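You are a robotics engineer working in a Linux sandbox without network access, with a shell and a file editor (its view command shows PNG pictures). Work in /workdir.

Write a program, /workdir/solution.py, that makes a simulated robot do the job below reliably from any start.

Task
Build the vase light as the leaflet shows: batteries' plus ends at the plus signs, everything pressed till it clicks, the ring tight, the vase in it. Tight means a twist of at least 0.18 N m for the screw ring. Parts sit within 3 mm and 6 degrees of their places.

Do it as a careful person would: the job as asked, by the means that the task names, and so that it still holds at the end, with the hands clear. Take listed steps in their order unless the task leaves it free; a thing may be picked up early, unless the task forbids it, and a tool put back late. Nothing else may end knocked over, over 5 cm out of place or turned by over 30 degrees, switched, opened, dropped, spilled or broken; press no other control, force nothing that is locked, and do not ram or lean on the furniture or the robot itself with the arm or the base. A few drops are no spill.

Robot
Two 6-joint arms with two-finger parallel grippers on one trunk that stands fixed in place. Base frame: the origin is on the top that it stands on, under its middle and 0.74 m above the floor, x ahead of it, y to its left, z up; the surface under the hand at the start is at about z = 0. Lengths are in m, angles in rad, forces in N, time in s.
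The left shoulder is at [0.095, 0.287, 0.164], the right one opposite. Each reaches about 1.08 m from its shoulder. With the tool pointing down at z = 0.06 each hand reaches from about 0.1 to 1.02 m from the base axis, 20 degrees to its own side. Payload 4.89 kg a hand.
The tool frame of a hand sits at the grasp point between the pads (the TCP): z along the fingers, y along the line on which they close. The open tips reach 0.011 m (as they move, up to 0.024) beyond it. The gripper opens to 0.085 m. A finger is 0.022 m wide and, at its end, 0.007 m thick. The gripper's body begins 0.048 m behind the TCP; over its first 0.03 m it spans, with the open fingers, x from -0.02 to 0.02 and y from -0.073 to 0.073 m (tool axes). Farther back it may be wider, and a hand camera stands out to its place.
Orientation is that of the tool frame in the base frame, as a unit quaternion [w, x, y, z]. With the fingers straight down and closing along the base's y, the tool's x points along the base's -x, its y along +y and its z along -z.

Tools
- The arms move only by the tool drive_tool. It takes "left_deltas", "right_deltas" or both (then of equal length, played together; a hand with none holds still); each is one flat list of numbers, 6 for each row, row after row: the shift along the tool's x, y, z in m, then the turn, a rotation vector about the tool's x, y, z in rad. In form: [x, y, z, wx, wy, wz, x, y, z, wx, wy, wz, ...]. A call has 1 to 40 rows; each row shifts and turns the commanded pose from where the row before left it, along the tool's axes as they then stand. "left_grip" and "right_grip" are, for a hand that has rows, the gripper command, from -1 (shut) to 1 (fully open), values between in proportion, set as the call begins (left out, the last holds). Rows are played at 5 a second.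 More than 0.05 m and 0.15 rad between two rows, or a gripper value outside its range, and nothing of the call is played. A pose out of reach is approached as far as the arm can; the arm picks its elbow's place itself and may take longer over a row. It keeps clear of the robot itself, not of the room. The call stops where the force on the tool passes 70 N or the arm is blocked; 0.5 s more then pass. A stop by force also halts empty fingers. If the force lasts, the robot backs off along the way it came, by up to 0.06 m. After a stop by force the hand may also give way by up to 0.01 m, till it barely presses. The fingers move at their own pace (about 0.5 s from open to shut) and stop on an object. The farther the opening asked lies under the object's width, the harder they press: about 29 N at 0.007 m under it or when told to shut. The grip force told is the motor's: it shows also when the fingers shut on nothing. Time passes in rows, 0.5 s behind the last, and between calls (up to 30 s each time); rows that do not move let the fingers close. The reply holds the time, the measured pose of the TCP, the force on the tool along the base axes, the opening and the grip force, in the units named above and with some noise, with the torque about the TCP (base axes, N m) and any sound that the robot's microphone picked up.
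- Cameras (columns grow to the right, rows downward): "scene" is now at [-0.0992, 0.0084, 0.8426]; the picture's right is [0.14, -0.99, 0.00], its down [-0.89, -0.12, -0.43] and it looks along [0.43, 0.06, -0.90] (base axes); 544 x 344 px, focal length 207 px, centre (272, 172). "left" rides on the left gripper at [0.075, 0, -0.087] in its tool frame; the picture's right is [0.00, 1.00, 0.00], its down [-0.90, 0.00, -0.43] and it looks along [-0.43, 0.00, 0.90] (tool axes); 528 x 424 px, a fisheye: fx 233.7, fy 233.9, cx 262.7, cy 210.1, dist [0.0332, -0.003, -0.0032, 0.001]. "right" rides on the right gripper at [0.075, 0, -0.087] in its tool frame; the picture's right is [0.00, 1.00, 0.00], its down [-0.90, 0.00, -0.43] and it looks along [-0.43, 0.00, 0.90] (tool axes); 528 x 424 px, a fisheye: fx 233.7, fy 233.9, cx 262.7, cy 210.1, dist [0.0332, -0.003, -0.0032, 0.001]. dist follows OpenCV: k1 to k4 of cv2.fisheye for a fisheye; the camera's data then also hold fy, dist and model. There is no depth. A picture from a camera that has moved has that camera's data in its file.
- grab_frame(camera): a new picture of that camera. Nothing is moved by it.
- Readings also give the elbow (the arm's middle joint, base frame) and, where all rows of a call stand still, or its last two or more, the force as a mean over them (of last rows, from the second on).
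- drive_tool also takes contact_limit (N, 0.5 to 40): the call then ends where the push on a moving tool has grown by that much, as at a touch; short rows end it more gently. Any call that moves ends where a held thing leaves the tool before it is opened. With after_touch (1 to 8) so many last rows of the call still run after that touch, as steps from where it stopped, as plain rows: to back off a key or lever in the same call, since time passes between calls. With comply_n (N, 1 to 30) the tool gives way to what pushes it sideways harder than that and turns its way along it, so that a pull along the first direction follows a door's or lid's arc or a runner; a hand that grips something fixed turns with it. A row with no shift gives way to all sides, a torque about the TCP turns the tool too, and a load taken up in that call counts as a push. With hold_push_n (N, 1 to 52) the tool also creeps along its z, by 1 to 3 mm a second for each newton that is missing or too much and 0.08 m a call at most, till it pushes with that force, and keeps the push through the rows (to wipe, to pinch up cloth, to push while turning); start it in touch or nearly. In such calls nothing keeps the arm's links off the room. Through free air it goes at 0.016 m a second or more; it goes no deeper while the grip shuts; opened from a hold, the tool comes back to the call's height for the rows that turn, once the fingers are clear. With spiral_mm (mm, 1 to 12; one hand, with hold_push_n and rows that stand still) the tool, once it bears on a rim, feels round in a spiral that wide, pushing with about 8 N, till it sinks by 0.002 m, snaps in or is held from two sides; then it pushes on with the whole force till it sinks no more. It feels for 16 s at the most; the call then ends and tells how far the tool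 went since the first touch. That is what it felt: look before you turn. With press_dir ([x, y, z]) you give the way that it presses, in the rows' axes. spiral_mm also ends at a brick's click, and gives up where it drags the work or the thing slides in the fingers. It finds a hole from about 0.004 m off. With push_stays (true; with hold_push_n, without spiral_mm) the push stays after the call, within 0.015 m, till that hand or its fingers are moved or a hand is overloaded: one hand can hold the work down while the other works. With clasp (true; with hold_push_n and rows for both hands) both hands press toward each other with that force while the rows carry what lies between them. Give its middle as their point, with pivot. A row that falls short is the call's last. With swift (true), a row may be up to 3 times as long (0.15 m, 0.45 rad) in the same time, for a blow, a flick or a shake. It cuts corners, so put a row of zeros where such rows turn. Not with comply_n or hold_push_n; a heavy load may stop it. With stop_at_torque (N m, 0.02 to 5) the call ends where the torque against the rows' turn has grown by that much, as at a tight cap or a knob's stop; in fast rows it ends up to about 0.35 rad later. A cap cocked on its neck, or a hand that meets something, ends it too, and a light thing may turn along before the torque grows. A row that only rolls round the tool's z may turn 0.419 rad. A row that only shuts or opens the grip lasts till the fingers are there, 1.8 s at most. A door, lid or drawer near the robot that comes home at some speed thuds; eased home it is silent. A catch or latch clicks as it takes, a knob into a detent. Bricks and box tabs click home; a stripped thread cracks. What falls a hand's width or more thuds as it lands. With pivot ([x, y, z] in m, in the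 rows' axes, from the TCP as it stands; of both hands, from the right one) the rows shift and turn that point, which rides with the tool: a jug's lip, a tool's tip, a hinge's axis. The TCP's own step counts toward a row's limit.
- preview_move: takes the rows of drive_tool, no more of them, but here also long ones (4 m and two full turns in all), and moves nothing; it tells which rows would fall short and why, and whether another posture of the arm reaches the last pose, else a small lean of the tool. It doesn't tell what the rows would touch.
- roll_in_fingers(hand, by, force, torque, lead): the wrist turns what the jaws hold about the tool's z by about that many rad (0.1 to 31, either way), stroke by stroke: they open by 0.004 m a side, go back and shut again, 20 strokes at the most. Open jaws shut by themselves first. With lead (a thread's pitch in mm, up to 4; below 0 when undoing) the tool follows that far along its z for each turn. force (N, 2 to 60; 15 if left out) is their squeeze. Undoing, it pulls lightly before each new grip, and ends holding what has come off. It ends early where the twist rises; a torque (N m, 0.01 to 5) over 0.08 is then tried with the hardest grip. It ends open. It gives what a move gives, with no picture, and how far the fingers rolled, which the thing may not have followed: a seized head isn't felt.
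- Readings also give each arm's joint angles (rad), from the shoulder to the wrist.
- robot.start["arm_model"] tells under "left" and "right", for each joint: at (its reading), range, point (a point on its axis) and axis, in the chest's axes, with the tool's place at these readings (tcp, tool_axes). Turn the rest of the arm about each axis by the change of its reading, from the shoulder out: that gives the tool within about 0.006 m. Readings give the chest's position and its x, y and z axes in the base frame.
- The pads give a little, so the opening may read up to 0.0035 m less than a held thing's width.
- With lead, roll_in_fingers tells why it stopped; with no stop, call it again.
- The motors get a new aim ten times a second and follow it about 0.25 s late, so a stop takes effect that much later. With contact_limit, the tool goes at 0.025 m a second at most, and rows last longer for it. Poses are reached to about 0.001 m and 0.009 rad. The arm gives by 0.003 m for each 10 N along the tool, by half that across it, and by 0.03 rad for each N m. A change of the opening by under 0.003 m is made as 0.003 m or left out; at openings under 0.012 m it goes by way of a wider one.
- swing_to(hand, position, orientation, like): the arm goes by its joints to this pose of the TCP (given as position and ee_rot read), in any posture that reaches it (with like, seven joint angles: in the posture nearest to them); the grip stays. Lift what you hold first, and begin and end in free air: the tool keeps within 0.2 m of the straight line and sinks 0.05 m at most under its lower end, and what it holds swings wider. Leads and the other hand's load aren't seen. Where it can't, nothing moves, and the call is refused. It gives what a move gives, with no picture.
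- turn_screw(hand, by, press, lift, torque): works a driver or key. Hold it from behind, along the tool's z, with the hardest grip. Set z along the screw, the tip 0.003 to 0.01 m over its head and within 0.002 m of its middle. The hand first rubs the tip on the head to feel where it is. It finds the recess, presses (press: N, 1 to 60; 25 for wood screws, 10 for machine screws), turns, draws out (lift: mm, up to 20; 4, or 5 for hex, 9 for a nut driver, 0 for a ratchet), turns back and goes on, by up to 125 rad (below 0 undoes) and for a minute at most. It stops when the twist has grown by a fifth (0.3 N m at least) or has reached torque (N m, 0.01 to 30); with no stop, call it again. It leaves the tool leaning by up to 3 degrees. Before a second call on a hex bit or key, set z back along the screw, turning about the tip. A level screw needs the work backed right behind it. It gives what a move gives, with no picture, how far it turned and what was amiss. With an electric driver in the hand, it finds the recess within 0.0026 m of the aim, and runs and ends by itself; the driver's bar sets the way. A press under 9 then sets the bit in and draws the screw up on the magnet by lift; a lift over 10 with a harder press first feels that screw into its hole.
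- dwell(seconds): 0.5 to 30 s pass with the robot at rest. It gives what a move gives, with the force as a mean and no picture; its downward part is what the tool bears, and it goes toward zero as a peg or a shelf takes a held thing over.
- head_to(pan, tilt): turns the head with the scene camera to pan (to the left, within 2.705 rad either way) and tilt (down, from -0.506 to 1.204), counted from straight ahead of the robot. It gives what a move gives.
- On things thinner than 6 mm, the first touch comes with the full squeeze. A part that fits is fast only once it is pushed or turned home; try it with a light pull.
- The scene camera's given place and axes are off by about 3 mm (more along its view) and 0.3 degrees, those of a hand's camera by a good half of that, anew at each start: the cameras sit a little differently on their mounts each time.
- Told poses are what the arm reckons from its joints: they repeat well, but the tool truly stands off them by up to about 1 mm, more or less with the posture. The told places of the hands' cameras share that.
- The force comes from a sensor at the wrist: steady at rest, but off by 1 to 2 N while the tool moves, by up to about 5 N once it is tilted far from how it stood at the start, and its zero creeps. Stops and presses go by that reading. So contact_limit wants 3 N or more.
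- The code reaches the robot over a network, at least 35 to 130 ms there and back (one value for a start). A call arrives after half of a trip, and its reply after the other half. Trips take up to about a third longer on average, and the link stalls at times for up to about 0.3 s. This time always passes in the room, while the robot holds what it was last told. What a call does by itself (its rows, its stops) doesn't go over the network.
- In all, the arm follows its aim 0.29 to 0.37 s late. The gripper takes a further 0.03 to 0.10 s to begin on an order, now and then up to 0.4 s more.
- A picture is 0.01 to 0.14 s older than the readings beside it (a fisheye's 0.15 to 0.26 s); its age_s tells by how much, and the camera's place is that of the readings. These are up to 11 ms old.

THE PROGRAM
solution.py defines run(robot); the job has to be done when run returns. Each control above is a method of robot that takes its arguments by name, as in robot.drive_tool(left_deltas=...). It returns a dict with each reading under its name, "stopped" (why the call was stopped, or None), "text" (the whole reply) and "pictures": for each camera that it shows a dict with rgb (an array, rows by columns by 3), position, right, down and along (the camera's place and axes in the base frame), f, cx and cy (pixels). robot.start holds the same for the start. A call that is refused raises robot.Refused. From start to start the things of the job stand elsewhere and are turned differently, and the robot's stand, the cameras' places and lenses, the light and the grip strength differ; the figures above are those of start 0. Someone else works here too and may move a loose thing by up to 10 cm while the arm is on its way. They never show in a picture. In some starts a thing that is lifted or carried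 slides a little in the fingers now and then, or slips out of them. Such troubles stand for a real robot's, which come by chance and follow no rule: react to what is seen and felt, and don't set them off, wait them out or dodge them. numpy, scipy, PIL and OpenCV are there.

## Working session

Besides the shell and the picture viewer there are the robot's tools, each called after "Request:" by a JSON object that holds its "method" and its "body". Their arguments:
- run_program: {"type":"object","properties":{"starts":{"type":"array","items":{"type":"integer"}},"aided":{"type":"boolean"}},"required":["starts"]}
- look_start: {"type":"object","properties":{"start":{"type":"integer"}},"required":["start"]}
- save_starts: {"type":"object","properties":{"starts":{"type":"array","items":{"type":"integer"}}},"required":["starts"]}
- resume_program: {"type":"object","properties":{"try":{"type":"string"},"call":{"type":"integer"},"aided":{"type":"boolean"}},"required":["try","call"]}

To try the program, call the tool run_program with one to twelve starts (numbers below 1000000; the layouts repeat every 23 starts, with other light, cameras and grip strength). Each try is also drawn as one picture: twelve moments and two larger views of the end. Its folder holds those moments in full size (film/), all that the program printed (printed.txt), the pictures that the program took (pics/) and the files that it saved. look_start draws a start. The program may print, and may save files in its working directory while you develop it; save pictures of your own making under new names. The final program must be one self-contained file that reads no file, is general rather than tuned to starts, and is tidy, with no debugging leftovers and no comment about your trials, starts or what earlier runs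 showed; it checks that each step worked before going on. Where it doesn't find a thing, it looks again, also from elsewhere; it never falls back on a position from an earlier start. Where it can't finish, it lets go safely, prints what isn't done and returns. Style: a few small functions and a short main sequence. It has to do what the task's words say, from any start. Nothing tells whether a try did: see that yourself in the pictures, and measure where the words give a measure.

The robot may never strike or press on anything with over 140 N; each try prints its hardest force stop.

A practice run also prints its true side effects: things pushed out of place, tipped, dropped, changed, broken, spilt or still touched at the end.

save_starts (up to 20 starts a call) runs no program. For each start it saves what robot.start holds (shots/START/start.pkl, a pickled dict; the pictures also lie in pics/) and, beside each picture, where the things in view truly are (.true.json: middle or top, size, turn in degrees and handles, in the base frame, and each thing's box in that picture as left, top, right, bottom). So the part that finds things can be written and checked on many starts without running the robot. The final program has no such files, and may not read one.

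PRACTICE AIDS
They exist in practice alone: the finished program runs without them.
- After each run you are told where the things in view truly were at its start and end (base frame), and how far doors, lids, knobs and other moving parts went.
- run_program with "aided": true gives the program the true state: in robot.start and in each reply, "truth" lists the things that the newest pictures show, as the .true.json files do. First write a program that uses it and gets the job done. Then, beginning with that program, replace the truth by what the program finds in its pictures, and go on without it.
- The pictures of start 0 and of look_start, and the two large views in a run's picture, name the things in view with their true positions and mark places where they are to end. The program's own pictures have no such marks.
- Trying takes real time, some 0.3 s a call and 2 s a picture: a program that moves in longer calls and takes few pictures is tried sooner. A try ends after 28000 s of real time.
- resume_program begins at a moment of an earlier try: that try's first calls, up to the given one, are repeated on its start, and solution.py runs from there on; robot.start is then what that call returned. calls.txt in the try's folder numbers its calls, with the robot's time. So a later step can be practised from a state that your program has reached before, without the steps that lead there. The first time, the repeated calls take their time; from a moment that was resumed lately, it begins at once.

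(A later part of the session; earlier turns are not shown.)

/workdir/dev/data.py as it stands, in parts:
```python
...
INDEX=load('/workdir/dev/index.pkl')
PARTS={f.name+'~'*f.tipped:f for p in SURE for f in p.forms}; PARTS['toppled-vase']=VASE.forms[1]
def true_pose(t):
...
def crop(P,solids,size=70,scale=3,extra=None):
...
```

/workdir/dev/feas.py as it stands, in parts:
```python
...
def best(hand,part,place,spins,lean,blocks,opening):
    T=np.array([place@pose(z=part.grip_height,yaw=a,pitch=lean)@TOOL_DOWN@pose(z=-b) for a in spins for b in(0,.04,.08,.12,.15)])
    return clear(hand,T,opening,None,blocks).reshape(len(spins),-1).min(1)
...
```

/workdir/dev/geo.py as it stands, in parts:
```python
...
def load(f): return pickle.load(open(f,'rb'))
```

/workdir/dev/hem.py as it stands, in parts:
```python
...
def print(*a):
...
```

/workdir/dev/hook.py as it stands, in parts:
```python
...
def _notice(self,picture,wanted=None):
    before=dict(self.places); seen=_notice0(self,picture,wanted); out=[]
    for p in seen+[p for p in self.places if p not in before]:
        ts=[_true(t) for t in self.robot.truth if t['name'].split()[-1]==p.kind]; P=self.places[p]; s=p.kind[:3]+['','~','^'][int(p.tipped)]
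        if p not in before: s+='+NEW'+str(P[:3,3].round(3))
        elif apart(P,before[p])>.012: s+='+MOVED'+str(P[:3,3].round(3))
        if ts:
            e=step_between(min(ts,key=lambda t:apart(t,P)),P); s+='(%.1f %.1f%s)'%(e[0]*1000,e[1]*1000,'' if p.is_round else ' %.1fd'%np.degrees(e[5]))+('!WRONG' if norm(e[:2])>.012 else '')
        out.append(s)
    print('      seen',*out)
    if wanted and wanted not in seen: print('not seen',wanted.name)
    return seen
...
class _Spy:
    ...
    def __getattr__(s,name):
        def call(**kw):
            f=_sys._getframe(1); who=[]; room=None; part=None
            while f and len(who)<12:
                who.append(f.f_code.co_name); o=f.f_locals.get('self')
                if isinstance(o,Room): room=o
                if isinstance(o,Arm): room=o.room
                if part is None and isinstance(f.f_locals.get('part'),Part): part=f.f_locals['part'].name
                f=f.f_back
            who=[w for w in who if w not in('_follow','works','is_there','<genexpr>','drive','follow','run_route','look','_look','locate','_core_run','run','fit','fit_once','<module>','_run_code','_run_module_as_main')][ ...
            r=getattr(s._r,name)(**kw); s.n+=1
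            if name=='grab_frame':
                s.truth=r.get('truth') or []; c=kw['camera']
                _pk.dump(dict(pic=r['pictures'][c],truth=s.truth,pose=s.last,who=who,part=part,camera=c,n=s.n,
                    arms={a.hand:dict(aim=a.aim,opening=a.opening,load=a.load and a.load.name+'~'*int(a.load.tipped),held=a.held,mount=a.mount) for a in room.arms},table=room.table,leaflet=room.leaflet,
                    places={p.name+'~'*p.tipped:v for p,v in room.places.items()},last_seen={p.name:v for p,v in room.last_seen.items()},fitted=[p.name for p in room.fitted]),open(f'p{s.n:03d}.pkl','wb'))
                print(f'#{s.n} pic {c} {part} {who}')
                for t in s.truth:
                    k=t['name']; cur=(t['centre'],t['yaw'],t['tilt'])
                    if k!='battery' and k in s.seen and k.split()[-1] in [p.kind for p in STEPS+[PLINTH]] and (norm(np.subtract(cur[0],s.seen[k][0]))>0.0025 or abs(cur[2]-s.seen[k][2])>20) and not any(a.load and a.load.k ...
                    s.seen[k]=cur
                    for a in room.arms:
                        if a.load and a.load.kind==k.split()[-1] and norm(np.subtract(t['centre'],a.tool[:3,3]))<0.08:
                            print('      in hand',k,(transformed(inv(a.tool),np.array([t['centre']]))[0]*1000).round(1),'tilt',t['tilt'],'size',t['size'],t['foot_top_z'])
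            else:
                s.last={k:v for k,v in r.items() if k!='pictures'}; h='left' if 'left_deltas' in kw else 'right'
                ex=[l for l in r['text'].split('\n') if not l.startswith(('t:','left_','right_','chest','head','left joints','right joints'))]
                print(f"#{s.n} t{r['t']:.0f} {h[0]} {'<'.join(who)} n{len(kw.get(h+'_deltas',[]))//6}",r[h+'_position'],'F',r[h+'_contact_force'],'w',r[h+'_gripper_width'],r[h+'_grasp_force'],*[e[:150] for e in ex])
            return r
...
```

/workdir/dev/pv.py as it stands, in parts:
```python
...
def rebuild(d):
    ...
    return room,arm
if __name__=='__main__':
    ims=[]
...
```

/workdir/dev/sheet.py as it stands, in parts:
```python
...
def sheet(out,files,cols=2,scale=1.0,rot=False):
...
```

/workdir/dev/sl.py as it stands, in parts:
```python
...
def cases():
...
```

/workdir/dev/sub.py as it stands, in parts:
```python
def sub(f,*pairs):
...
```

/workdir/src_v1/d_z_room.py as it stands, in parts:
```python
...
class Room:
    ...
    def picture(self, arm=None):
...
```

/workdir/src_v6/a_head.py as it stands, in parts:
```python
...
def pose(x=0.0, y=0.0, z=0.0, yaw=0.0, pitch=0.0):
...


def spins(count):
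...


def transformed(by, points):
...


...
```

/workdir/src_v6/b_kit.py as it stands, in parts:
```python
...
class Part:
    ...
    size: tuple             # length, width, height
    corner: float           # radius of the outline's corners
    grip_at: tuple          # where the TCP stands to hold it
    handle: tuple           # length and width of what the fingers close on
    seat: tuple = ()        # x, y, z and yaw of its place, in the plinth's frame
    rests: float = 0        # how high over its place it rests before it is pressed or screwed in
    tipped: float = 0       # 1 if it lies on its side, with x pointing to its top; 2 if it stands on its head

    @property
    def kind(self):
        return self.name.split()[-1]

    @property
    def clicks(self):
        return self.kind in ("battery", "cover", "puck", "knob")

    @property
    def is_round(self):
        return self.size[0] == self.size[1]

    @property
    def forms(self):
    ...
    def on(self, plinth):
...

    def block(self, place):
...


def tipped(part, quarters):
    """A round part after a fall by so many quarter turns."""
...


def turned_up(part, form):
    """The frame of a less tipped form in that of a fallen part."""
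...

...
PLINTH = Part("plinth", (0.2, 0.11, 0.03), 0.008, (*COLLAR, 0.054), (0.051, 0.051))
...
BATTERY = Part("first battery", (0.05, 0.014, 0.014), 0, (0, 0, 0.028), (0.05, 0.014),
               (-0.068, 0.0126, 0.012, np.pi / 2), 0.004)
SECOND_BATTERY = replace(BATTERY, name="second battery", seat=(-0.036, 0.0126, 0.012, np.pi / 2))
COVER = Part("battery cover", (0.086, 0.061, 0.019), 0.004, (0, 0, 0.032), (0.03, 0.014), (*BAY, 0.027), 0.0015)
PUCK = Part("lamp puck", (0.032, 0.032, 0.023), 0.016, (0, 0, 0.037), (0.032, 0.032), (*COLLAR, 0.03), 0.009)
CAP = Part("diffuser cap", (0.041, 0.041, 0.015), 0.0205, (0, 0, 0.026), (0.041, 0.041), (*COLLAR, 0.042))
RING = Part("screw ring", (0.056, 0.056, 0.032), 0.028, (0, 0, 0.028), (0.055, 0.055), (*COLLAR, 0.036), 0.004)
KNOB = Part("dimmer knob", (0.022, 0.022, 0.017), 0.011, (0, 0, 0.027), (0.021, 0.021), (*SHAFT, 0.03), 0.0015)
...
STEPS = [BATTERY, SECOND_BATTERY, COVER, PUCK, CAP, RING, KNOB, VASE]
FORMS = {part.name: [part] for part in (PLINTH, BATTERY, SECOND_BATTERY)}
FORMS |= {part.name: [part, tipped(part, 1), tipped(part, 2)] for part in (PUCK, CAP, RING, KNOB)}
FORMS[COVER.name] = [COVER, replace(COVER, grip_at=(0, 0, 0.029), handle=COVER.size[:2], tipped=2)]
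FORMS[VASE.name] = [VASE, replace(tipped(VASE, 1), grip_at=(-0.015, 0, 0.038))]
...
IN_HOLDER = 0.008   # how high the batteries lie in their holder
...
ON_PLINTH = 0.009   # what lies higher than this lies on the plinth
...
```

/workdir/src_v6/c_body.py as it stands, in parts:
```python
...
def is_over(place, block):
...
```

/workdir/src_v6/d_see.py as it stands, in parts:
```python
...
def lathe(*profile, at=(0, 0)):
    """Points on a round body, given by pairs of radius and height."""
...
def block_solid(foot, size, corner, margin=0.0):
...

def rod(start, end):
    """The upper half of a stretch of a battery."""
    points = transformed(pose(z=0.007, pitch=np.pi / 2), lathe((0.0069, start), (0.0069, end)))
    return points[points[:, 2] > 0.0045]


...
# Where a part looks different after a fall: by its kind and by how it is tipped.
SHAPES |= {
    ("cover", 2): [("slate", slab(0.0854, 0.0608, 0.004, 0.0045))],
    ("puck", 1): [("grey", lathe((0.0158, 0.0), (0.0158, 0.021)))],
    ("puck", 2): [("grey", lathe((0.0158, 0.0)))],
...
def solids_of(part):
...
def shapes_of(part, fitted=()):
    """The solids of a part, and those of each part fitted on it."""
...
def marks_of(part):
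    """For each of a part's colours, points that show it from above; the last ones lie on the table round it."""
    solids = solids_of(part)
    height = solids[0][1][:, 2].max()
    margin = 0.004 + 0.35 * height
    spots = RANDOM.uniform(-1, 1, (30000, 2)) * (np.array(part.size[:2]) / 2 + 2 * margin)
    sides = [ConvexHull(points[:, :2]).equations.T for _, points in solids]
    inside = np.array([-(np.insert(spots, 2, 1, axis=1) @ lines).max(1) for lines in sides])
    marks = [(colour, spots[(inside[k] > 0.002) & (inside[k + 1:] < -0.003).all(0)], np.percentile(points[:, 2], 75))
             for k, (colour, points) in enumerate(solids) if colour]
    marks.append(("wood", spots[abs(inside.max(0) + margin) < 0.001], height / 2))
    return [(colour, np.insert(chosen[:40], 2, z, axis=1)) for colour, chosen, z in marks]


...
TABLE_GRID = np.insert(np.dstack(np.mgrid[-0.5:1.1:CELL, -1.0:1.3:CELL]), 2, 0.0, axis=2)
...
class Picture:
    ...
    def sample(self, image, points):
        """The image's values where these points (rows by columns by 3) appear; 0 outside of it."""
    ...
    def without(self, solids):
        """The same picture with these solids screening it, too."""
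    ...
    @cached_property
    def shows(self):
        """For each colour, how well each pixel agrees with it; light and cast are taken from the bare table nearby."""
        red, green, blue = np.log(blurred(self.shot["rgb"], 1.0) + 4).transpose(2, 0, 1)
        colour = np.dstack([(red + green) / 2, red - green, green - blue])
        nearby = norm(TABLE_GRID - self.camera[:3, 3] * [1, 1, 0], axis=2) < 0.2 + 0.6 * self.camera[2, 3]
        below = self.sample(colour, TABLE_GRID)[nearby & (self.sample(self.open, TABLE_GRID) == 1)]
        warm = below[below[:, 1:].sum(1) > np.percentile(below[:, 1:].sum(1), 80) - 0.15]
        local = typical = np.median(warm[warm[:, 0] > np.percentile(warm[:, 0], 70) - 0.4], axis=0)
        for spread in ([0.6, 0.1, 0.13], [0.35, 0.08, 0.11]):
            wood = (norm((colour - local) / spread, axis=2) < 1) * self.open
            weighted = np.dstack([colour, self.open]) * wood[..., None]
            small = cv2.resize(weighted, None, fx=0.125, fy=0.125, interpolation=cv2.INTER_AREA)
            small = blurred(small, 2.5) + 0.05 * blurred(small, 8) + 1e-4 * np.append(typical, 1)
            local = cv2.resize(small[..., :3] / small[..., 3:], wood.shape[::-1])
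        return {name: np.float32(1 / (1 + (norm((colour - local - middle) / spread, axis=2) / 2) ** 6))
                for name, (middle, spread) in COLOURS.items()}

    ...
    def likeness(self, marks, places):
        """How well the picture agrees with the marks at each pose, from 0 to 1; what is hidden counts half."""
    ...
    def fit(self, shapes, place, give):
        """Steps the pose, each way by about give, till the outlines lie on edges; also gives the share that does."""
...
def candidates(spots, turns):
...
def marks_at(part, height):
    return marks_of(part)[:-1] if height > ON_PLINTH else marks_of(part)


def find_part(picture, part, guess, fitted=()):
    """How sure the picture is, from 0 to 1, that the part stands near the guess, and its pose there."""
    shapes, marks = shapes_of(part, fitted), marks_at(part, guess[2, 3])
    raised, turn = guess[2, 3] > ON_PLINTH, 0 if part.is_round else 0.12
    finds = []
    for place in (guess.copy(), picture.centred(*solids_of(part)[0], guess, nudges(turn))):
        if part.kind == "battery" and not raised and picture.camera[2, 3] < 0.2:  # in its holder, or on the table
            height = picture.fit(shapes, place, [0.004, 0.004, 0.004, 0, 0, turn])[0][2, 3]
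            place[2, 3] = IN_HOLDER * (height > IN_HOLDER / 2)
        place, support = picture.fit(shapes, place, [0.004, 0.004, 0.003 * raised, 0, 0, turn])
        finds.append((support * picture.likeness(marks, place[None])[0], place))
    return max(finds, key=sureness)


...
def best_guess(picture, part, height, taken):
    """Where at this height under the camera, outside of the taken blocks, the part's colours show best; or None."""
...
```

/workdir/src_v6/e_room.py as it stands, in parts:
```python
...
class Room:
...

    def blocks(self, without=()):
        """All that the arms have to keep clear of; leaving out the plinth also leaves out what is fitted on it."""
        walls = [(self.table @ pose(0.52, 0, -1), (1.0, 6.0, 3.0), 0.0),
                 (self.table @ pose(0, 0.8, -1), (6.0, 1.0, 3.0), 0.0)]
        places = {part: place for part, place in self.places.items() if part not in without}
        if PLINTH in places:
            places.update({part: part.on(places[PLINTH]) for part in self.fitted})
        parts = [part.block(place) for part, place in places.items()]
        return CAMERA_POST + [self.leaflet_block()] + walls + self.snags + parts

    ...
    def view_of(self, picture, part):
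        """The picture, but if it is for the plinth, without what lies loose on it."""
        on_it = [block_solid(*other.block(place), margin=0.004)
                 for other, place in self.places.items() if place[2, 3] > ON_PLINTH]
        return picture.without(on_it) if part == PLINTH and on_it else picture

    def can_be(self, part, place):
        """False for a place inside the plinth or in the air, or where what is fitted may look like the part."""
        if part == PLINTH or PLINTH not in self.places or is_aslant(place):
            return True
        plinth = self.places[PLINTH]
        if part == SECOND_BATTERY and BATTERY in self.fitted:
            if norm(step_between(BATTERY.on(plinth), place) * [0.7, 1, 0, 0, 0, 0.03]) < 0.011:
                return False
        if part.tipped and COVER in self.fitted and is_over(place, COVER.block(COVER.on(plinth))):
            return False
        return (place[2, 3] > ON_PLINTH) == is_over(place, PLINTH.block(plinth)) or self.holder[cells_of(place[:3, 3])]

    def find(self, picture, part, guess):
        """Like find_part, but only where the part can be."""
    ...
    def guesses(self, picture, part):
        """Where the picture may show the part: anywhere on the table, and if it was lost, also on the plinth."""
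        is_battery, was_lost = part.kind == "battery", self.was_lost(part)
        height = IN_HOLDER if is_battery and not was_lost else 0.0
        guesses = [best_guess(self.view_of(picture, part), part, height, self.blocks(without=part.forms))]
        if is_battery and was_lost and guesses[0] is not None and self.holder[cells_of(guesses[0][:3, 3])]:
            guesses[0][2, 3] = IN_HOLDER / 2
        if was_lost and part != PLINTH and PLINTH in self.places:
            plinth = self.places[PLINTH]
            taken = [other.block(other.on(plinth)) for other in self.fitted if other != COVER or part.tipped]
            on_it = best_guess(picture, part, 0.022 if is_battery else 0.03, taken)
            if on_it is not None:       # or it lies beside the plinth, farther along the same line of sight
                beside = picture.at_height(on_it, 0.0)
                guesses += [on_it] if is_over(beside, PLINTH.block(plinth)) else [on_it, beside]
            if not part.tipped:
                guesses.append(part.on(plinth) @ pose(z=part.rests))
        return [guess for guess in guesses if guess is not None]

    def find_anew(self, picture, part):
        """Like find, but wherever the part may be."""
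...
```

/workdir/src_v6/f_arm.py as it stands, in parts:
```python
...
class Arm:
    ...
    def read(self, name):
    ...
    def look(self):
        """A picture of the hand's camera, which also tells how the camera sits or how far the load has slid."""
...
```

View /tmp/a.png

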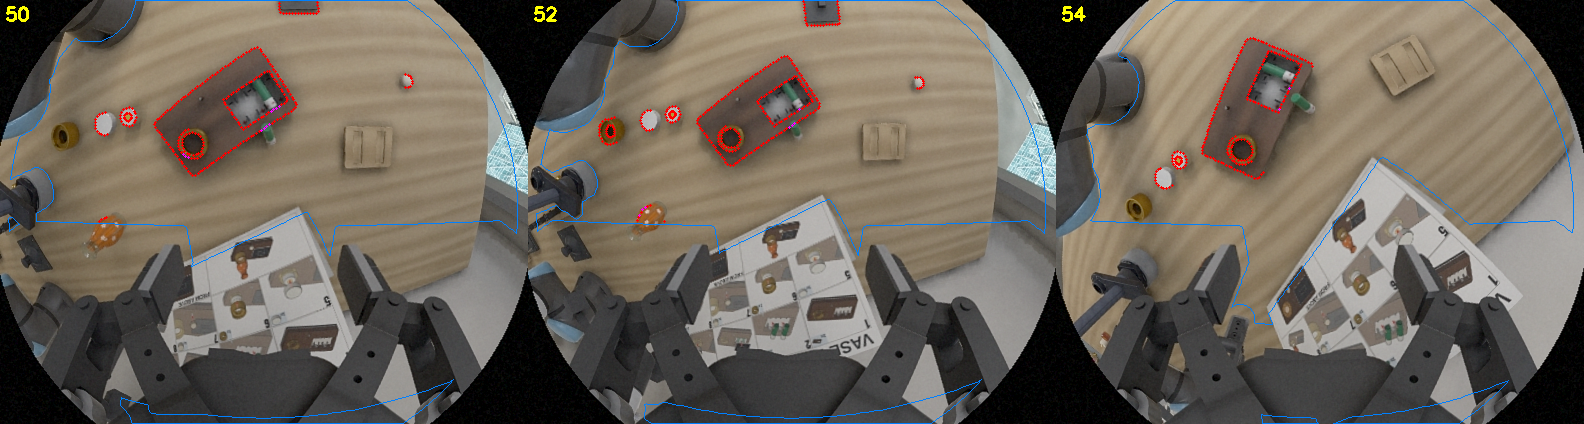

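```bash
cd /workdir/dev; export OMP_NUM_THREADS=1 OPENBLAS_NUM_THREADS=1; cat sub.py; python3 - <<'EOF'
from sub import sub
sub('b_kit.py',
('''    @property
    def forms(self):''','''    @property
    def leans(self):
        return 0 < self.tipped < 1

    @property
    def forms(self):'''),
('''FORMS = {part.name: [part] for part in (PLINTH, BATTERY, SECOND_BATTERY)}
FORMS |= {part.name: [part, tipped(part, 1), tipped(part, 2)] for part in (PUCK, CAP, RING, KNOB)}
''','''FORMS = {part.name: [part, tipped(part, 1), tipped(part, 2)] for part in (PUCK, CAP, RING, KNOB)}
# Of a battery that leans on something only the green stretch counts, whichever end is up.
FORMS |= {part.name: [part, replace(part, size=(0.036, 0.014, 0.046), grip_at=(0, 0, 0.035), tipped=0.42)]
          for part in (BATTERY, SECOND_BATTERY)}
FORMS[PLINTH.name] = [PLINTH]
'''))
sub('d_see.py',
('''def rod(start, end):
    """The upper half of a stretch of a battery."""
    points = transformed(pose(z=0.007, pitch=np.pi / 2), lathe((0.0069, start), (0.0069, end)))
    return points[points[:, 2] > 0.0045]
''','''def rod(start, end, above=0.0045):
    """A stretch of a battery, without the underside that its holder hides."""
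    points = transformed(pose(z=0.007, pitch=np.pi / 2), lathe((0.0069, start), (0.0069, end)))
    return points[points[:, 2] > above]
'''),
('''SHAPES |= {
''','''SHAPES |= {
    ("battery", 0.42): [("green", rod(-0.0165, 0.0165, above=0))],
'''),
('''        if part.kind == "battery" and not raised and picture.camera[2, 3] < 0.2:  # in its holder, or on the table
''','''        if part in (BATTERY, SECOND_BATTERY) and not raised and picture.camera[2, 3] < 0.2:     # in its holder or not
'''))
sub('e_room.py',
('''            on_it = best_guess(picture, part, 0.022 if is_battery else 0.03, taken)
''','''            on_it = best_guess(picture, part, 0.01 if part.leans else 0.022 if is_battery else 0.03, taken)
'''))
EOF
cat > sl3.py <<'EOF'
from pv import *
from multiprocessing import Pool
I=load('sl.pkl')
def one(r):
    d=load(r['f']); room,arm=rebuild(d); part=PARTS[r['part']]; room.places.pop(part,None); P=arm.look()
    room.first_seen={p:pose(*r['c'][:2]) for p in (part,)}; room.bare[:]=True
    o=PARTS[[p.name for p in STEPS[:2] if p!=part][0]]
    if o in room.places and room.places[o][2,3]==IN_HOLDER: room.holder|=norm(TABLE_GRID-room.places[o][:3,3],axis=2)<.05; room.bare&=~room.holder
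    s,p=room.find(P,PLINTH,room.places[PLINTH])
    if s>.55: room.places[PLINTH]=p
    out=dict(r); out['open']=P.sample(P.open,r['c'][None,None])[0,0]
    for k,form in enumerate(part.forms):
        s,p=room.find_anew(P,form); out[k]=(s,p)
    return out
if __name__=='__main__':
    J=[r for i,r in enumerate(I) if r['ext']>.03 and ('333' not in r['f'] or i%3==0) or r['ext']<=.03 and i%5==0]
    with Pool(2) as pool: R=pool.map(one,J)
    pickle.dump(R,open('sl3.pkl','wb'))
EOF
sed -i "s/^PARTS={f.name+'~'\*f.tipped:f/PARTS={f.name+'~'*int(np.ceil(f.tipped)):f/" data.py
time python3 sl3.py
cat > sl4.py <<'EOF'
from pv import *
R=[r for r in load('sl3.pkl') if r['open']==1]
def err(r,k):
    s,p=r[k]
    if p is None: return np.array([99,99,99.])
    return transformed(inv(p@pose(z=[.007,.023][k])),r['c'][None])[0]*1000
import collections
G=collections.defaultdict(list)
for r in R: G['steep' if r['ext']>.039 else 'slant' if r['ext']>.03 else 'level','on' if (abs(r['rel'][:2])<[.1,.055]).all() else 'off','near' if r['camz']<.2 else 'far'].append(r)
for g,rs in sorted(G.items()):
    a=np.array([[r[0][0],r[1][0]] for r in rs]); ok=np.array([[norm(err(r,k)[:2]*[.5,1])<9 for k in (0,1)] for r in rs])
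    print(g,len(rs),'level sure',(a[:,0]>.55).sum(),'lean sure',(a[:,1]>.55).sum(),'either',(a.max(1)>.55).sum(),'lean wins',((a[:,1]>.55)&(a[:,1]>a[:,0])).sum(),'wrong',((a>.55)&~ok).sum(0),'median',np.median(a,0))
    if g[0]=='steep' and len(sys.argv)>1:
        for r in rs: print('   ',r['f'][14:],'%.2f %.2f'%(r[0][0],r[1][0]),err(r,0).round(),err(r,1).round())
for r in R:
    for k in (0,1):
        if r[k][0]>.55 and norm(err(r,k)[:2]*[.5,1])>9: print('WRONG',r['f'][14:],k,round(r[k][0],2),err(r,k).round(),round(r[1-k][0],2))
EOF
python3 sl4.py v
```

```text
def sub(f,*pairs):
    s=open('/workdir/src/'+f).read()
    for a,b in pairs:
        assert s.count(a)==1,(f,a,s.count(a)); s=s.replace(a,b)
    open('/workdir/src/'+f,'w').write(s)
('level', 'off', 'far') 115 level sure 82 lean sure 90 either 102 lean wins 50 wrong [0 3] median [0.88 0.84]
('level', 'off', 'near') 42 level sure 37 lean sure 21 either 38 lean wins 1 wrong [0 0] median [0.85 0.56]
('level', 'on', 'far') 26 level sure 24 lean sure 17 either 25 lean wins 9 wrong [0 1] median [0.87 0.78]
('level', 'on', 'near') 12 level sure 11 lean sure 4 either 11 lean wins 1 wrong [0 0] median [0.67 0.  ]
('slant', 'on', 'far') 82 level sure 75 lean sure 57 either 82 lean wins 37 wrong [0 1] median [0.72 0.69]
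('slant', 'on', 'near') 37 level sure 17 lean sure 7 either 20 lean wins 4 wrong [0 0] median [0.54 0.  ]
('steep', 'off', 'far') 7 level sure 0 lean sure 1 either 1 lean wins 1 wrong [0 1] median [0.17 0.46]
    038_start266/p050.pkl 0.17 0.44 [50.  6.  0.] [6. 0. 0.]
    038_start266/p052.pkl 0.13 0.46 [50.  5.  0.] [5. 1. 0.]
    038_start266/p054.pkl 0.19 0.48 [53.  5. -0.] [-5. -1.  0.]
    038_start266/p056.pkl 0.14 0.79 [53.  1.  1.] [ 73. -17. -12.]
    038_start266/p058.pkl 0.19 0.52 [52.  3.  1.] [1. 0. 0.]
    038_start266/p067.pkl 0.17 0.44 [54.  3.  1.] [-1. -1.  0.]
    038_start266/p078.pkl 0.15 0.37 [53.  3.  0.] [-1. -2.  0.]
('steep', 'off', 'near') 1 level sure 0 lean sure 0 either 0 lean wins 0 wrong [0 0] median [0.05 0.37]
    038_start266/p060.pkl 0.05 0.37 [54. 14. -5.] [ 0. -1.  0.]
('steep', 'on', 'far') 27 level sure 8 lean sure 20 either 21 lean wins 17 wrong [0 0] median [0.44 0.73]
    044_start8/p367.pkl 0.90 0.83 [-1. -1.  6.] [ 7. -1. -4.]
    044_start8/p369.pkl 0.60 0.79 [-1. -1.  7.] [-6.  1. -5.]
    045_start10/p302.pkl 0.81 0.65 [ 4. -1.  1.] [-11.   1.  -3.]
    045_start10/p304.pkl 0.50 0.00 [-4. -0.  1.] [-6.  0. -2.]
    045_start16/p229.pkl 0.74 0.68 [ 0. -0.  2.] [ 7. -0. -2.]
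    045_start16/p231.pkl 0.75 0.45 [-3.  0.  3.] [ 3.  0. -2.]
    050_start333/p066.pkl 0.56 0.84 [-0.  0.  3.] [-8. -1. -1.]
    050_start333/p082.pkl 0.67 0.86 [-4.  1.  3.] [ 4.  1. -1.]
    050_start333/p089.pkl 0.13 0.73 [-1.  1.  9.] [ 6. -1. -1.]
    050_start333/p097.pkl 0.08 0.55 [ 2. -5. 10.] [ 5. -2. -1.]
    050_start333/p109.pkl 0.21 0.84 [-7. -3.  3.] [ 6.  2. -1.]
    050_start333/p131.pkl 0.44 0.79 [1. 3. 3.] [-8. -5. -1.]
    050_start333/p138.pkl 0.41 0.55 [2. 3. 3.] [ 7.  1. -1.]
    050_start333/p150.pkl 0.52 0.88 [-1.  2.  4.] [ 6.  2. -1.]
    050_start333/p157.pkl 0.07 0.54 [-1. -9.  6.] [ 6.  1. -1.]
    050_start333/p170.pkl 0.53 0.89 [-1.  2.  4.] [ 6.  2. -1.]
    050_start333/p177.pkl 0.42 0.69 [-2.  3.  3.] [ 7.  0. -1.]
    050_start333/p189.pkl 0.52 0.80 [ 1. -0.  4.] [ 9.  1. -1.]
    050_start333/p204.pkl 0.57 0.81 [-1. -1.  3.] [ 7. -0. -1.]
    050_start333/p211.pkl 0.08 0.59 [4. 0. 8.] [-13.  -2.  -4.]
    050_start333/p226.pkl 0.20 0.87 [-2. -3.  3.] [-8.  1. -1.]
    050_start333/p233.pkl 0.06 0.23 [ -2. -10.   8.] [-12.   6.  -2.]
    050_start333/p245.pkl 0.30 0.89 [-4. -7.  3.] [ 6. -1. -1.]
    050_start333/p253.pkl 0.04 0.41 [14. -4.  9.] [ 6. -5. -1.]
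    050_start333/p267.pkl 0.39 0.69 [-0. -1.  4.] [-8.  1. -1.]
    050_start333/p282.pkl 0.44 0.78 [-1. -1.  3.] [-8.  2. -1.]
    050_start333/p289.pkl 0.10 0.00 [2. 0. 7.] [99. 99. 99.]
('steep', 'on', 'near') 3 level sure 1 lean sure 0 either 1 lean wins 0 wrong [0 0] median [0.4 0. ]
    044_start8/p371.pkl 0.73 0.00 [ 3. -1.  6.] [-5.  0. -2.]
    045_start10/p306.pkl 0.40 0.00 [ 5. -0.  2.] [ 3.  0. -1.]
    045_start16/p233.pkl 0.36 0.00 [ 0. -0.  2.] [ 4.  0. -0.]
WRONG 038_start266/p056.pkl 1 0.79 [ 73. -17. -12.] 0.14
WRONG 050_start330/p243.pkl 1 0.83 [-14.  25. -15.] 0.88
WRONG 050_start332/p200.pkl 1 0.62 [ 12. -23.  -5.] 0.56
WRONG 052_start346/p133.pkl 1 0.61 [ 129. -105.  -16.] 0.05
WRONG 052_start346/p197.pkl 1 0.63 [ 119. -118.  -16.] 0
WRONG 052_start346/p218.pkl 1 0.89 [-130.  126.  -16.] 0.24
real	0m55.397s
user	1m47.127s
sys	0m1.613s
```

```bash
cd /workdir/dev; export OMP_NUM_THREADS=1 OPENBLAS_NUM_THREADS=1; python3 - <<'EOF'
from sub import sub
sub('b_kit.py',('size=(0.036, 0.014, 0.046), grip_at=(0, 0, 0.035)','size=(0.036, 0.014, 0.044), grip_at=(0, 0, 0.035)'))
sub('d_see.py',
('''    return marks_of(part)[:-1] if height > ON_PLINTH else marks_of(part)
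''','''    return marks_of(part)[:-1] if height > ON_PLINTH or part.leans else marks_of(part)
'''),
('''    raised, turn = guess[2, 3] > ON_PLINTH, 0 if part.is_round else 0.12
''','''    raised, turn = guess[2, 3] > ON_PLINTH and not part.leans, 0 if part.is_round else 0.12
'''))
sub('e_room.py',
('''        """The picture, but if it is for the plinth, without what lies loose on it."""
        on_it = [block_solid(*other.block(place), margin=0.004)
                 for other, place in self.places.items() if place[2, 3] > ON_PLINTH]
        return picture.without(on_it) if part == PLINTH and on_it else picture
''','''        """The picture; for the plinth without what lies loose on it, for a leaning battery without the other one."""
        screens = [block_solid(*other.block(place), margin=0.004) for other, place in self.everything().items()
                   if part == PLINTH and other in self.places and place[2, 3] > ON_PLINTH
                   or part.leans and other.kind == "battery" and other not in part.forms]
        return picture.without(screens) if screens else picture
'''),
('''    def blocks(self, without=()):
''','''    def everything(self, without=()):
        """The poses of the loose and the fitted parts; leaving out the plinth also leaves out what is fitted on it."""
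        places = {part: place for part, place in self.places.items() if part not in without}
        return places | {part: part.on(places[PLINTH]) for part in self.fitted if PLINTH in places}

    def blocks(self, without=()):
'''),
('''        """All that the arms have to keep clear of; leaving out the plinth also leaves out what is fitted on it."""
''','''        """All that the arms have to keep clear of."""
'''),
('''        places = {part: place for part, place in self.places.items() if part not in without}
        if PLINTH in places:
            places.update({part: part.on(places[PLINTH]) for part in self.fitted})
        parts = [part.block(place) for part, place in places.items()]
''','''        parts = [part.block(place) for part, place in self.everything(without).items()]
'''),
('''        if part.tipped and COVER in self.fitted and''','''        if part.leans and not is_over(place, (plinth, np.add(PLINTH.size, 0.06), 0.0)):
            return False
        if part.tipped and COVER in self.fitted and'''),
('''        guesses = [best_guess(self.view_of(picture, part), part, height, self.blocks(without=part.forms))]
''','''        picture = self.view_of(picture, part)
        guesses = [best_guess(picture, part, height, self.blocks(without=part.forms))]
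'''))
EOF
sed -i 's/\[.007,.023\]/[.007,.022]/' sl4.py; python3 sl3.py; python3 sl4.py v | grep -v "333/p[12]"
```

```text
('level', 'off', 'far') 115 level sure 82 lean sure 11 either 83 lean wins 10 wrong [0 0] median [0.88 0.  ]
('level', 'off', 'near') 42 level sure 37 lean sure 1 either 37 lean wins 0 wrong [0 0] median [0.85 0.  ]
('level', 'on', 'far') 26 level sure 24 lean sure 21 either 25 lean wins 13 wrong [0 0] median [0.87 0.91]
('level', 'on', 'near') 12 level sure 11 lean sure 5 either 11 lean wins 1 wrong [0 0] median [0.67 0.54]
('slant', 'on', 'far') 82 level sure 75 lean sure 78 either 82 lean wins 53 wrong [0 0] median [0.72 0.74]
('slant', 'on', 'near') 37 level sure 17 lean sure 16 either 24 lean wins 9 wrong [0 0] median [0.54 0.52]
('steep', 'off', 'far') 7 level sure 0 lean sure 3 either 3 lean wins 3 wrong [0 0] median [0.17 0.53]
    038_start266/p050.pkl 0.17 0.65 [50.  6.  0.] [ 0. -1.  1.]
    038_start266/p052.pkl 0.13 0.53 [50.  5.  0.] [5. 1. 1.]
    038_start266/p054.pkl 0.19 0.59 [53.  5. -0.] [-4. -1.  1.]
    038_start266/p056.pkl 0.14 0.58 [53.  1.  1.] [-10.   2.   1.]
    038_start266/p058.pkl 0.19 0.53 [52.  3.  1.] [1. 1. 1.]
    038_start266/p067.pkl 0.17 0.41 [54.  3.  1.] [ 6. -1.  1.]
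    038_start266/p078.pkl 0.15 0.34 [53.  3.  0.] [-1. -2.  1.]
('steep', 'off', 'near') 1 level sure 0 lean sure 0 either 0 lean wins 0 wrong [0 0] median [0.05 0.37]
    038_start266/p060.pkl 0.05 0.37 [54. 14. -5.] [-1. -7.  1.]
('steep', 'on', 'far') 27 level sure 8 lean sure 21 either 22 lean wins 18 wrong [0 0] median [0.44 0.74]
    044_start8/p367.pkl 0.90 0.83 [-1. -1.  6.] [ 7. -1. -3.]
    044_start8/p369.pkl 0.60 0.79 [-1. -1.  7.] [-7.  1. -3.]
    045_start10/p302.pkl 0.81 0.65 [ 4. -1.  1.] [-12.   1.  -2.]
    045_start10/p304.pkl 0.50 0.81 [-4. -0.  1.] [-6.  0. -2.]
    045_start16/p229.pkl 0.74 0.69 [ 0. -0.  2.] [ 7. -0. -1.]
    045_start16/p231.pkl 0.75 0.43 [-3.  0.  3.] [ 4.  0. -1.]
    050_start333/p066.pkl 0.56 0.86 [-0.  0.  3.] [8. 1. 0.]
    050_start333/p082.pkl 0.67 0.87 [-4.  1.  3.] [5. 1. 0.]
    050_start333/p089.pkl 0.13 0.74 [-1.  1.  9.] [ 6. -1.  0.]
    050_start333/p097.pkl 0.08 0.56 [ 2. -5. 10.] [ 5. -1.  0.]
('steep', 'on', 'near') 3 level sure 1 lean sure 0 either 1 lean wins 0 wrong [0 0] median [0.4  0.39]
    044_start8/p371.pkl 0.73 0.43 [ 3. -1.  6.] [-5. -0. -3.]
    045_start10/p306.pkl 0.40 0.39 [ 5. -0.  2.] [ 2.  0. -2.]
    045_start16/p233.pkl 0.36 0.33 [ 0. -0.  2.] [11.  0. -1.]
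```

```bash
cd /workdir/dev; export OMP_NUM_THREADS=1 OPENBLAS_NUM_THREADS=1; cat > sl5.py <<'EOF'
from sl import *
ims=[]
C=[(n,P,r,c) for n,P,r,c in cases() if not n.startswith('333/9')][:10:2]
for run,ns in (('038_start266',(50,54,58,60,67,69)),('050_start333',(68,70,85)),('044_start8',(371,)),('045_start10',(306,)),('045_start16',(231,233))):
  for n in ns:
    d=load(f'/workdir/runs/{run}/p{n:03d}.pkl'); room,arm=rebuild(d); part=PARTS[d['part']]; room.places.pop(part,None)
    t=max([t for t in d['truth'] if t['name']=='battery'],key=lambda t:t['foot_top_z'][1]); C.append((f'{run}/{n}',arm.look(),room,np.array(t['centre'])))
for name,P,room,c in C:
    part=[p for p in room.last_seen if p.kind=='battery' and p not in room.fitted][0]; form=part.forms[1]; room.bare[:]=True; room.first_seen={}
    s,p=room.find_anew(P,form)
    if p is None: print(name,'none'); continue
    print(name,'%.2f like %.2f'%(s,P.likeness(marks_at(form,p[2,3]),p[None])[0]),(transformed(inv(p),c[None])*1000).round())
    ims.append(crop(P,[transformed(p,q) for q in shapes_of(form)[0]],52 if P.camera[2,3]>.2 else 104,5 if P.camera[2,3]>.2 else 2.5))
sheet('/tmp/a.png',ims,6)
EOF
python3 sl5.py
```

```text
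/076_left.png 0.83 like 0.83 [[-7. -1. 21.]]
/080_left.png 0.60 like 0.71 [[-10.   0.  21.]]
087_right.png none
095_right.png none
/099_left.png 0.00 like 0.74 [[ 18. 314.  21.]]
038_start266/50 0.58 like 0.61 [[-0. -0. 23.]]
038_start266/54 0.68 like 0.72 [[-5. -0. 23.]]
038_start266/58 0.50 like 0.57 [[ 1.  1. 23.]]
038_start266/60 0.38 like 0.63 [[ 6. -8. 23.]]
038_start266/67 0.28 like 0.41 [[ 5.  1. 23.]]
038_start266/69 none
050_start333/68 none
050_start333/70 0.41 like 0.69 [[-11.   1.  22.]]
050_start333/85 0.84 like 0.84 [[ 8. -1. 22.]]
044_start8/371 0.43 like 0.92 [[-5. -0. 19.]]
045_start10/306 0.42 like 0.67 [[ 2.  0. 20.]]
045_start16/231 0.50 like 0.67 [[ 4.  0. 21.]]
045_start16/233 0.30 like 0.45 [[17. -1. 21.]]
```

View /tmp/a.png

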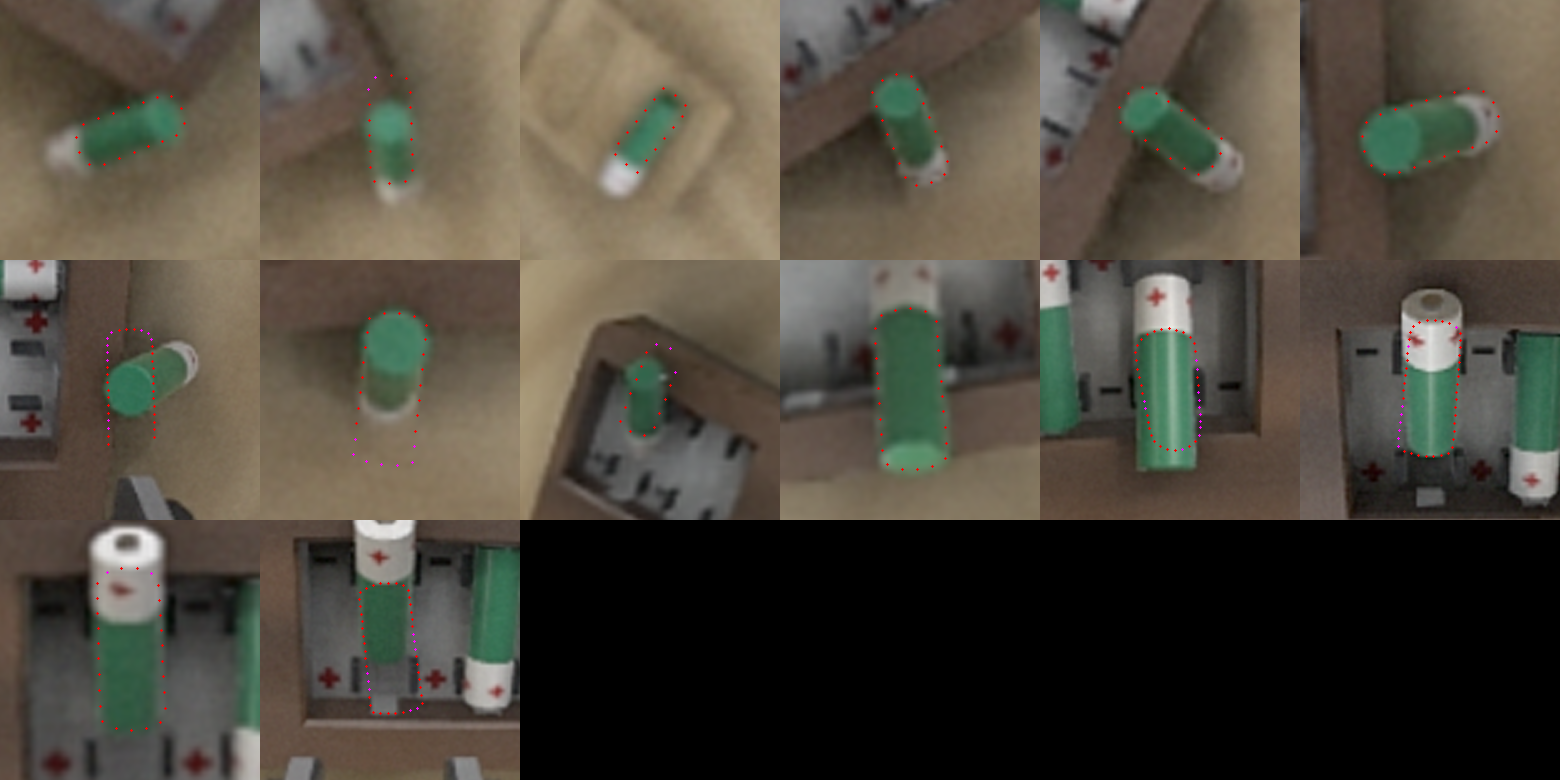

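```bash
cd /workdir/dev; export OMP_NUM_THREADS=1 OPENBLAS_NUM_THREADS=1; python3 - <<'EOF'
from sub import sub
sub('b_kit.py',('return 0 < self.tipped < 1','return 0 < abs(self.tipped) < 1'),
('''# Of a battery that leans on something only the green stretch counts, whichever end is up.
FORMS |= {part.name: [part, replace(part, size=(0.036, 0.014, 0.044), grip_at=(0, 0, 0.035), tipped=0.42)]
          for part in (BATTERY, SECOND_BATTERY)}
''','''SLOPES = (0.42, 0.6, -0.42, -0.6)    # in quarter turns, at which a fallen battery may lean on the plinth
FORMS |= {part.name: [part] + [replace(part, size=(0.044, 0.014, 0.044), grip_at=(0, 0, 0.035), tipped=slope)
                               for slope in SLOPES] for part in (BATTERY, SECOND_BATTERY)}
'''))
sub('d_see.py',
('''    ("battery", 0.42): [("green", rod(-0.0165, 0.0165, above=0))],
''','''    **{("battery", slope): [(None, rod(-0.0244, 0.0085, 0)), (None, rod(0.0085, 0.0228, 0))] for slope in SLOPES},
'''),
('''    solids = solids_of(part)
    height = solids[0][1][:, 2].max()
''','''    if part.leans:
        return [(colour, transformed(turned_up(part, BATTERY), points)) for colour, points in marks_of(BATTERY)]
    solids = solids_of(part)
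    height = solids[0][1][:, 2].max()
'''),('[(None, rod(-0.0244, 0.0085, 0)), (None,','[("green", rod(-0.0244, 0.0085, 0)), (None,'))
EOF
sed -i "s/^PARTS={f.name+'~'\*int(np.ceil(f.tipped)):f for p in SURE for f in p.forms}/PARTS={f.name+(str(f.tipped) if f.leans else '~'*f.tipped):f for p in SURE for f in p.forms}/" data.py
sed -i "s/p.name+'~'\*p.tipped:v/p.name+(str(p.tipped) if p.leans else '~'*p.tipped):v/; s/a.load.name+'~'\*int(a.load.tipped)/a.load.name+(str(a.load.tipped) if a.load.leans and a.load.kind=='battery' else '~'*int(a.load.tipped))/; s/s=p.kind\[:3\]+\['','~','^'\]\[int(p.tipped)\]/s=p.kind[:3]+(str(p.tipped) if p.leans else ['','~','^'][int(p.tipped)])/" hook.py
cat > sl5.py <<'EOF'
from sl import *
ims=[]
C=[(n,P,r,c) for n,P,r,c in cases() if n[-13:].strip('/')[:3] in('076','080','083','102','109','128')]
for run,ns in (('038_start266',(50,54,58,60,67,69)),('050_start333',(68,70,85,89)),('044_start8',(371,)),('045_start10',(306,)),('045_start16',(231,233))):
  for n in ns:
    d=load(f'/workdir/runs/{run}/p{n:03d}.pkl'); room,arm=rebuild(d); part=PARTS[d['part']]; room.places.pop(part,None)
    t=max([t for t in d['truth'] if t['name']=='battery'],key=lambda t:t['foot_top_z'][1]); C.append((f'{run}/{n}',arm.look(),room,np.array(t['centre'])))
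for name,P,room,c in C:
    part=[p for p in room.last_seen if p.kind=='battery' and p not in room.fitted][0]; room.bare[:]=True; room.first_seen={}
    if 'png' in name: room.places[SECOND_BATTERY]=pose(.308,.66,.008)
    F=[(*room.find_anew(P,form),form) for form in part.forms]; s,p,form=max(F[1:],key=sureness)
    if p is None: print(name,'none'); continue
    M=marks_at(form,p[2,3]); L=np.array([P.likeness([(col,M[-1][1])],p[None])[0] for col in ('white','grey','shade','cream')])
    print(name,np.array([f[0] for f in F]),form.tipped,'green %.2f'%P.likeness(M[:1],p[None])[0],L,(transformed(inv(p),c[None])*1000).round())
    ims.append(crop(P,[transformed(p,q) for q in shapes_of(form)[0]],52 if P.camera[2,3]>.2 else 104,5 if P.camera[2,3]>.2 else 2.5))
sheet('/tmp/a.png',ims,7)
EOF
python3 sl5.py
```

```text
/076_left.png [0.41 0.45 0.46 0.17 0.16] 0.6 green 0.73 [0.38 0.47 0.22 0.37] [[ 2. -0. 21.]]
/080_left.png none
083_right.png [0.42 0.41 0.36 0.   0.  ] 0.42 green 0.79 [0.32 0.39 0.23 0.56] [[ 0.  3. 21.]]
/102_left.png [0.46 0.39 0.49 0.16 0.16] 0.6 green 0.72 [0.39 0.5  0.33 0.54] [[ 1.  1. 21.]]
109_right.png [0.5  0.48 0.5  0.   0.  ] 0.6 green 0.81 [0.38 0.4  0.19 0.57] [[-1.  1. 21.]]
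/128_left.png [0.53 0.48 0.49 0.18 0.42] 0.6 green 0.73 [0.42 0.52 0.35 0.6 ] [[ 1.  1. 21.]]
038_start266/50 none
038_start266/54 none
038_start266/58 [0.35 0.24 0.4  0.   0.25] 0.6 green 0.56 [0.37 0.61 0.54 0.42] [[-0.  1. 23.]]
038_start266/60 [0.24 0.29 0.4  0.   0.  ] 0.6 green 0.50 [0.35 0.4  0.16 0.44] [[ 0.  0. 23.]]
038_start266/67 none
038_start266/69 none
050_start333/68 none
050_start333/70 none
050_start333/85 [0.26 0.22 0.26 0.   0.  ] 0.6 green 0.38 [0.69 0.96 0.88 0.07] [[-9.  4. 22.]]
050_start333/89 [0.22 0.18 0.   0.   0.  ] 0.42 green 0.46 [0.55 0.96 0.93 0.07] [[-7. -5. 22.]]
044_start8/371 [0.7  0.5  0.57 0.49 0.  ] 0.6 green 0.91 [0.74 0.61 0.09 0.26] [[-0. -0. 19.]]
045_start10/306 [0.43 0.39 0.49 0.69 0.  ] -0.42 green 0.96 [0.69 0.59 0.05 0.07] [[-2.  0. 20.]]
045_start16/231 [0.71 0.45 0.45 0.68 0.  ] -0.42 green 0.92 [0.55 0.6  0.29 0.48] [[-1.  0. 21.]]
045_start16/233 [0.37 0.27 0.3  0.   0.  ] 0.6 green 0.51 [0.87 0.78 0.18 0.4 ] [[ 1. -0. 21.]]
```

```bash
cd /workdir/dev; export OMP_NUM_THREADS=1 OPENBLAS_NUM_THREADS=1; cat > sl6.py <<'EOF'
exec(open('sl5.py').read().split('for name,P,room,c in C:')[0])
import lib,inspect
src=open('/workdir/src/d_see.py').read(); a=src.index('    def shows(self):'); b=src.index('        return {name: np.float32(1 /')
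import textwrap; exec(textwrap.dedent(src[a:b]+'        return np.float32(colour-local)\n').replace('def shows','def rel'))
for name,P,room,c in C:
    part=[p for p in room.last_seen if p.kind=='battery' and p not in room.fitted][0]; R=rel(P); best=(0,)
    for form in part.forms[1:]:
        T=candidates(np.array([[c[0]+x,c[1]+y,c[2]-.022] for x in (-.002,0,.002) for y in (-.002,0,.002)]),spins(36)); M=marks_at(form,0.02)
        g=P.sample(R,transformed(T,M[0][1]))[...,1].mean(1); g2=P.sample(R,transformed(T,M[1][1]))[...,1].mean(1); k=np.argmin(g-.3*np.minimum(g2,-.1)); p,s=P.fit(shapes_of(form),T[k],[.002,.002,0,0,0,.12])
        if s>best[0]: best=(s,p,form)
    s,p,form=best; M=marks_at(form,.02); G=P.sample(R,transformed(p,M[0][1])[None])[0]; W=P.sample(R,transformed(p,M[1][1])[None])[0]
    print(name[-16:],form.tipped,'%.2f'%s,'G',np.median(G,0),np.std(G,0),'W',np.median(W,0),np.std(W,0))
EOF
python3 sl6.py
```

```text
/076_left.png -0.42 0.82 G [-0.57 -0.83  0.1 ] [0.15 0.14 0.04] W [-0.22 -0.28 -0.08] [0.27 0.19 0.1 ]
/080_left.png -0.6 0.84 G [-0.41 -0.63  0.04] [0.12 0.12 0.06] W [ 0.02 -0.04 -0.1 ] [0.07 0.05 0.03]
083_right.png 0.42 0.85 G [-0.64 -0.7   0.06] [0.07 0.12 0.03] W [ 0.   -0.07 -0.18] [0.16 0.04 0.04]
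/102_left.png -0.42 0.91 G [-0.66 -0.76  0.08] [0.12 0.13 0.02] W [-0.53 -0.4   0.01] [0.2  0.16 0.08]
109_right.png 0.6 0.89 G [-0.6  -0.76  0.08] [0.07 0.14 0.02] W [ 0.08 -0.09 -0.18] [0.16 0.05 0.03]
/128_left.png -0.42 1.00 G [-0.63 -0.79  0.11] [0.13 0.11 0.03] W [-0.56 -0.45  0.03] [0.18 0.18 0.08]
038_start266/50 0.42 0.79 G [-0.54 -0.67  0.08] [0.13 0.16 0.04] W [-0.05 -0.11 -0.17] [0.13 0.07 0.03]
038_start266/54 0.42 0.83 G [-0.79 -0.75  0.14] [0.18 0.13 0.05] W [-0.11 -0.08 -0.19] [0.1  0.07 0.03]
038_start266/58 -0.6 0.66 G [-0.43 -0.76  0.06] [0.08 0.23 0.03] W [-0.17 -0.17 -0.12] [0.22 0.21 0.11]
038_start266/60 -0.6 0.58 G [-0.39 -1.03  0.07] [0.07 0.31 0.01] W [-0.27 -0.41  0.05] [0.1  0.25 0.06]
038_start266/67 0.42 0.55 G [-0.34 -0.74  0.05] [0.05 0.19 0.02] W [-0.08 -0.12 -0.11] [0.16 0.07 0.06]
038_start266/69 -0.6 0.43 G [-0.48 -0.49 -0.02] [0.2  0.28 0.13] W [-0.33 -0.13 -0.23] [0.29 0.08 0.05]
050_start333/68 0.42 0.97 G [-0.91 -0.58  0.02] [0.12 0.08 0.04] W [-0.23 -0.07 -0.18] [0.08 0.02 0.01]
050_start333/70 -0.6 0.60 G [-0.84 -0.7   0.02] [0.1  0.16 0.06] W [-0.63 -0.34 -0.16] [0.18 0.18 0.11]
050_start333/85 0.42 0.91 G [-0.77 -0.75  0.11] [0.05 0.07 0.03] W [-0.13 -0.08 -0.2 ] [0.07 0.03 0.01]
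050_start333/89 0.42 0.91 G [-0.86 -0.7   0.08] [0.07 0.09 0.04] W [-0.27 -0.09 -0.21] [0.08 0.04 0.02]
044_start8/371 0.42 0.65 G [-0.33 -0.79 -0.  ] [0.26 0.13 0.06] W [ 0.44 -0.11 -0.25] [0.22 0.14 0.02]
045_start10/306 -0.42 0.83 G [-0.49 -0.85  0.02] [0.13 0.09 0.03] W [ 0.53 -0.15 -0.28] [0.11 0.09 0.01]
045_start16/231 -0.42 0.95 G [-0.75 -0.82  0.06] [0.04 0.06 0.03] W [ 0.11 -0.09 -0.22] [0.07 0.07 0.02]
045_start16/233 -0.42 0.78 G [-0.95 -0.83  0.09] [0.04 0.07 0.03] W [-0.02 -0.11 -0.21] [0.13 0.13 0.02]
```

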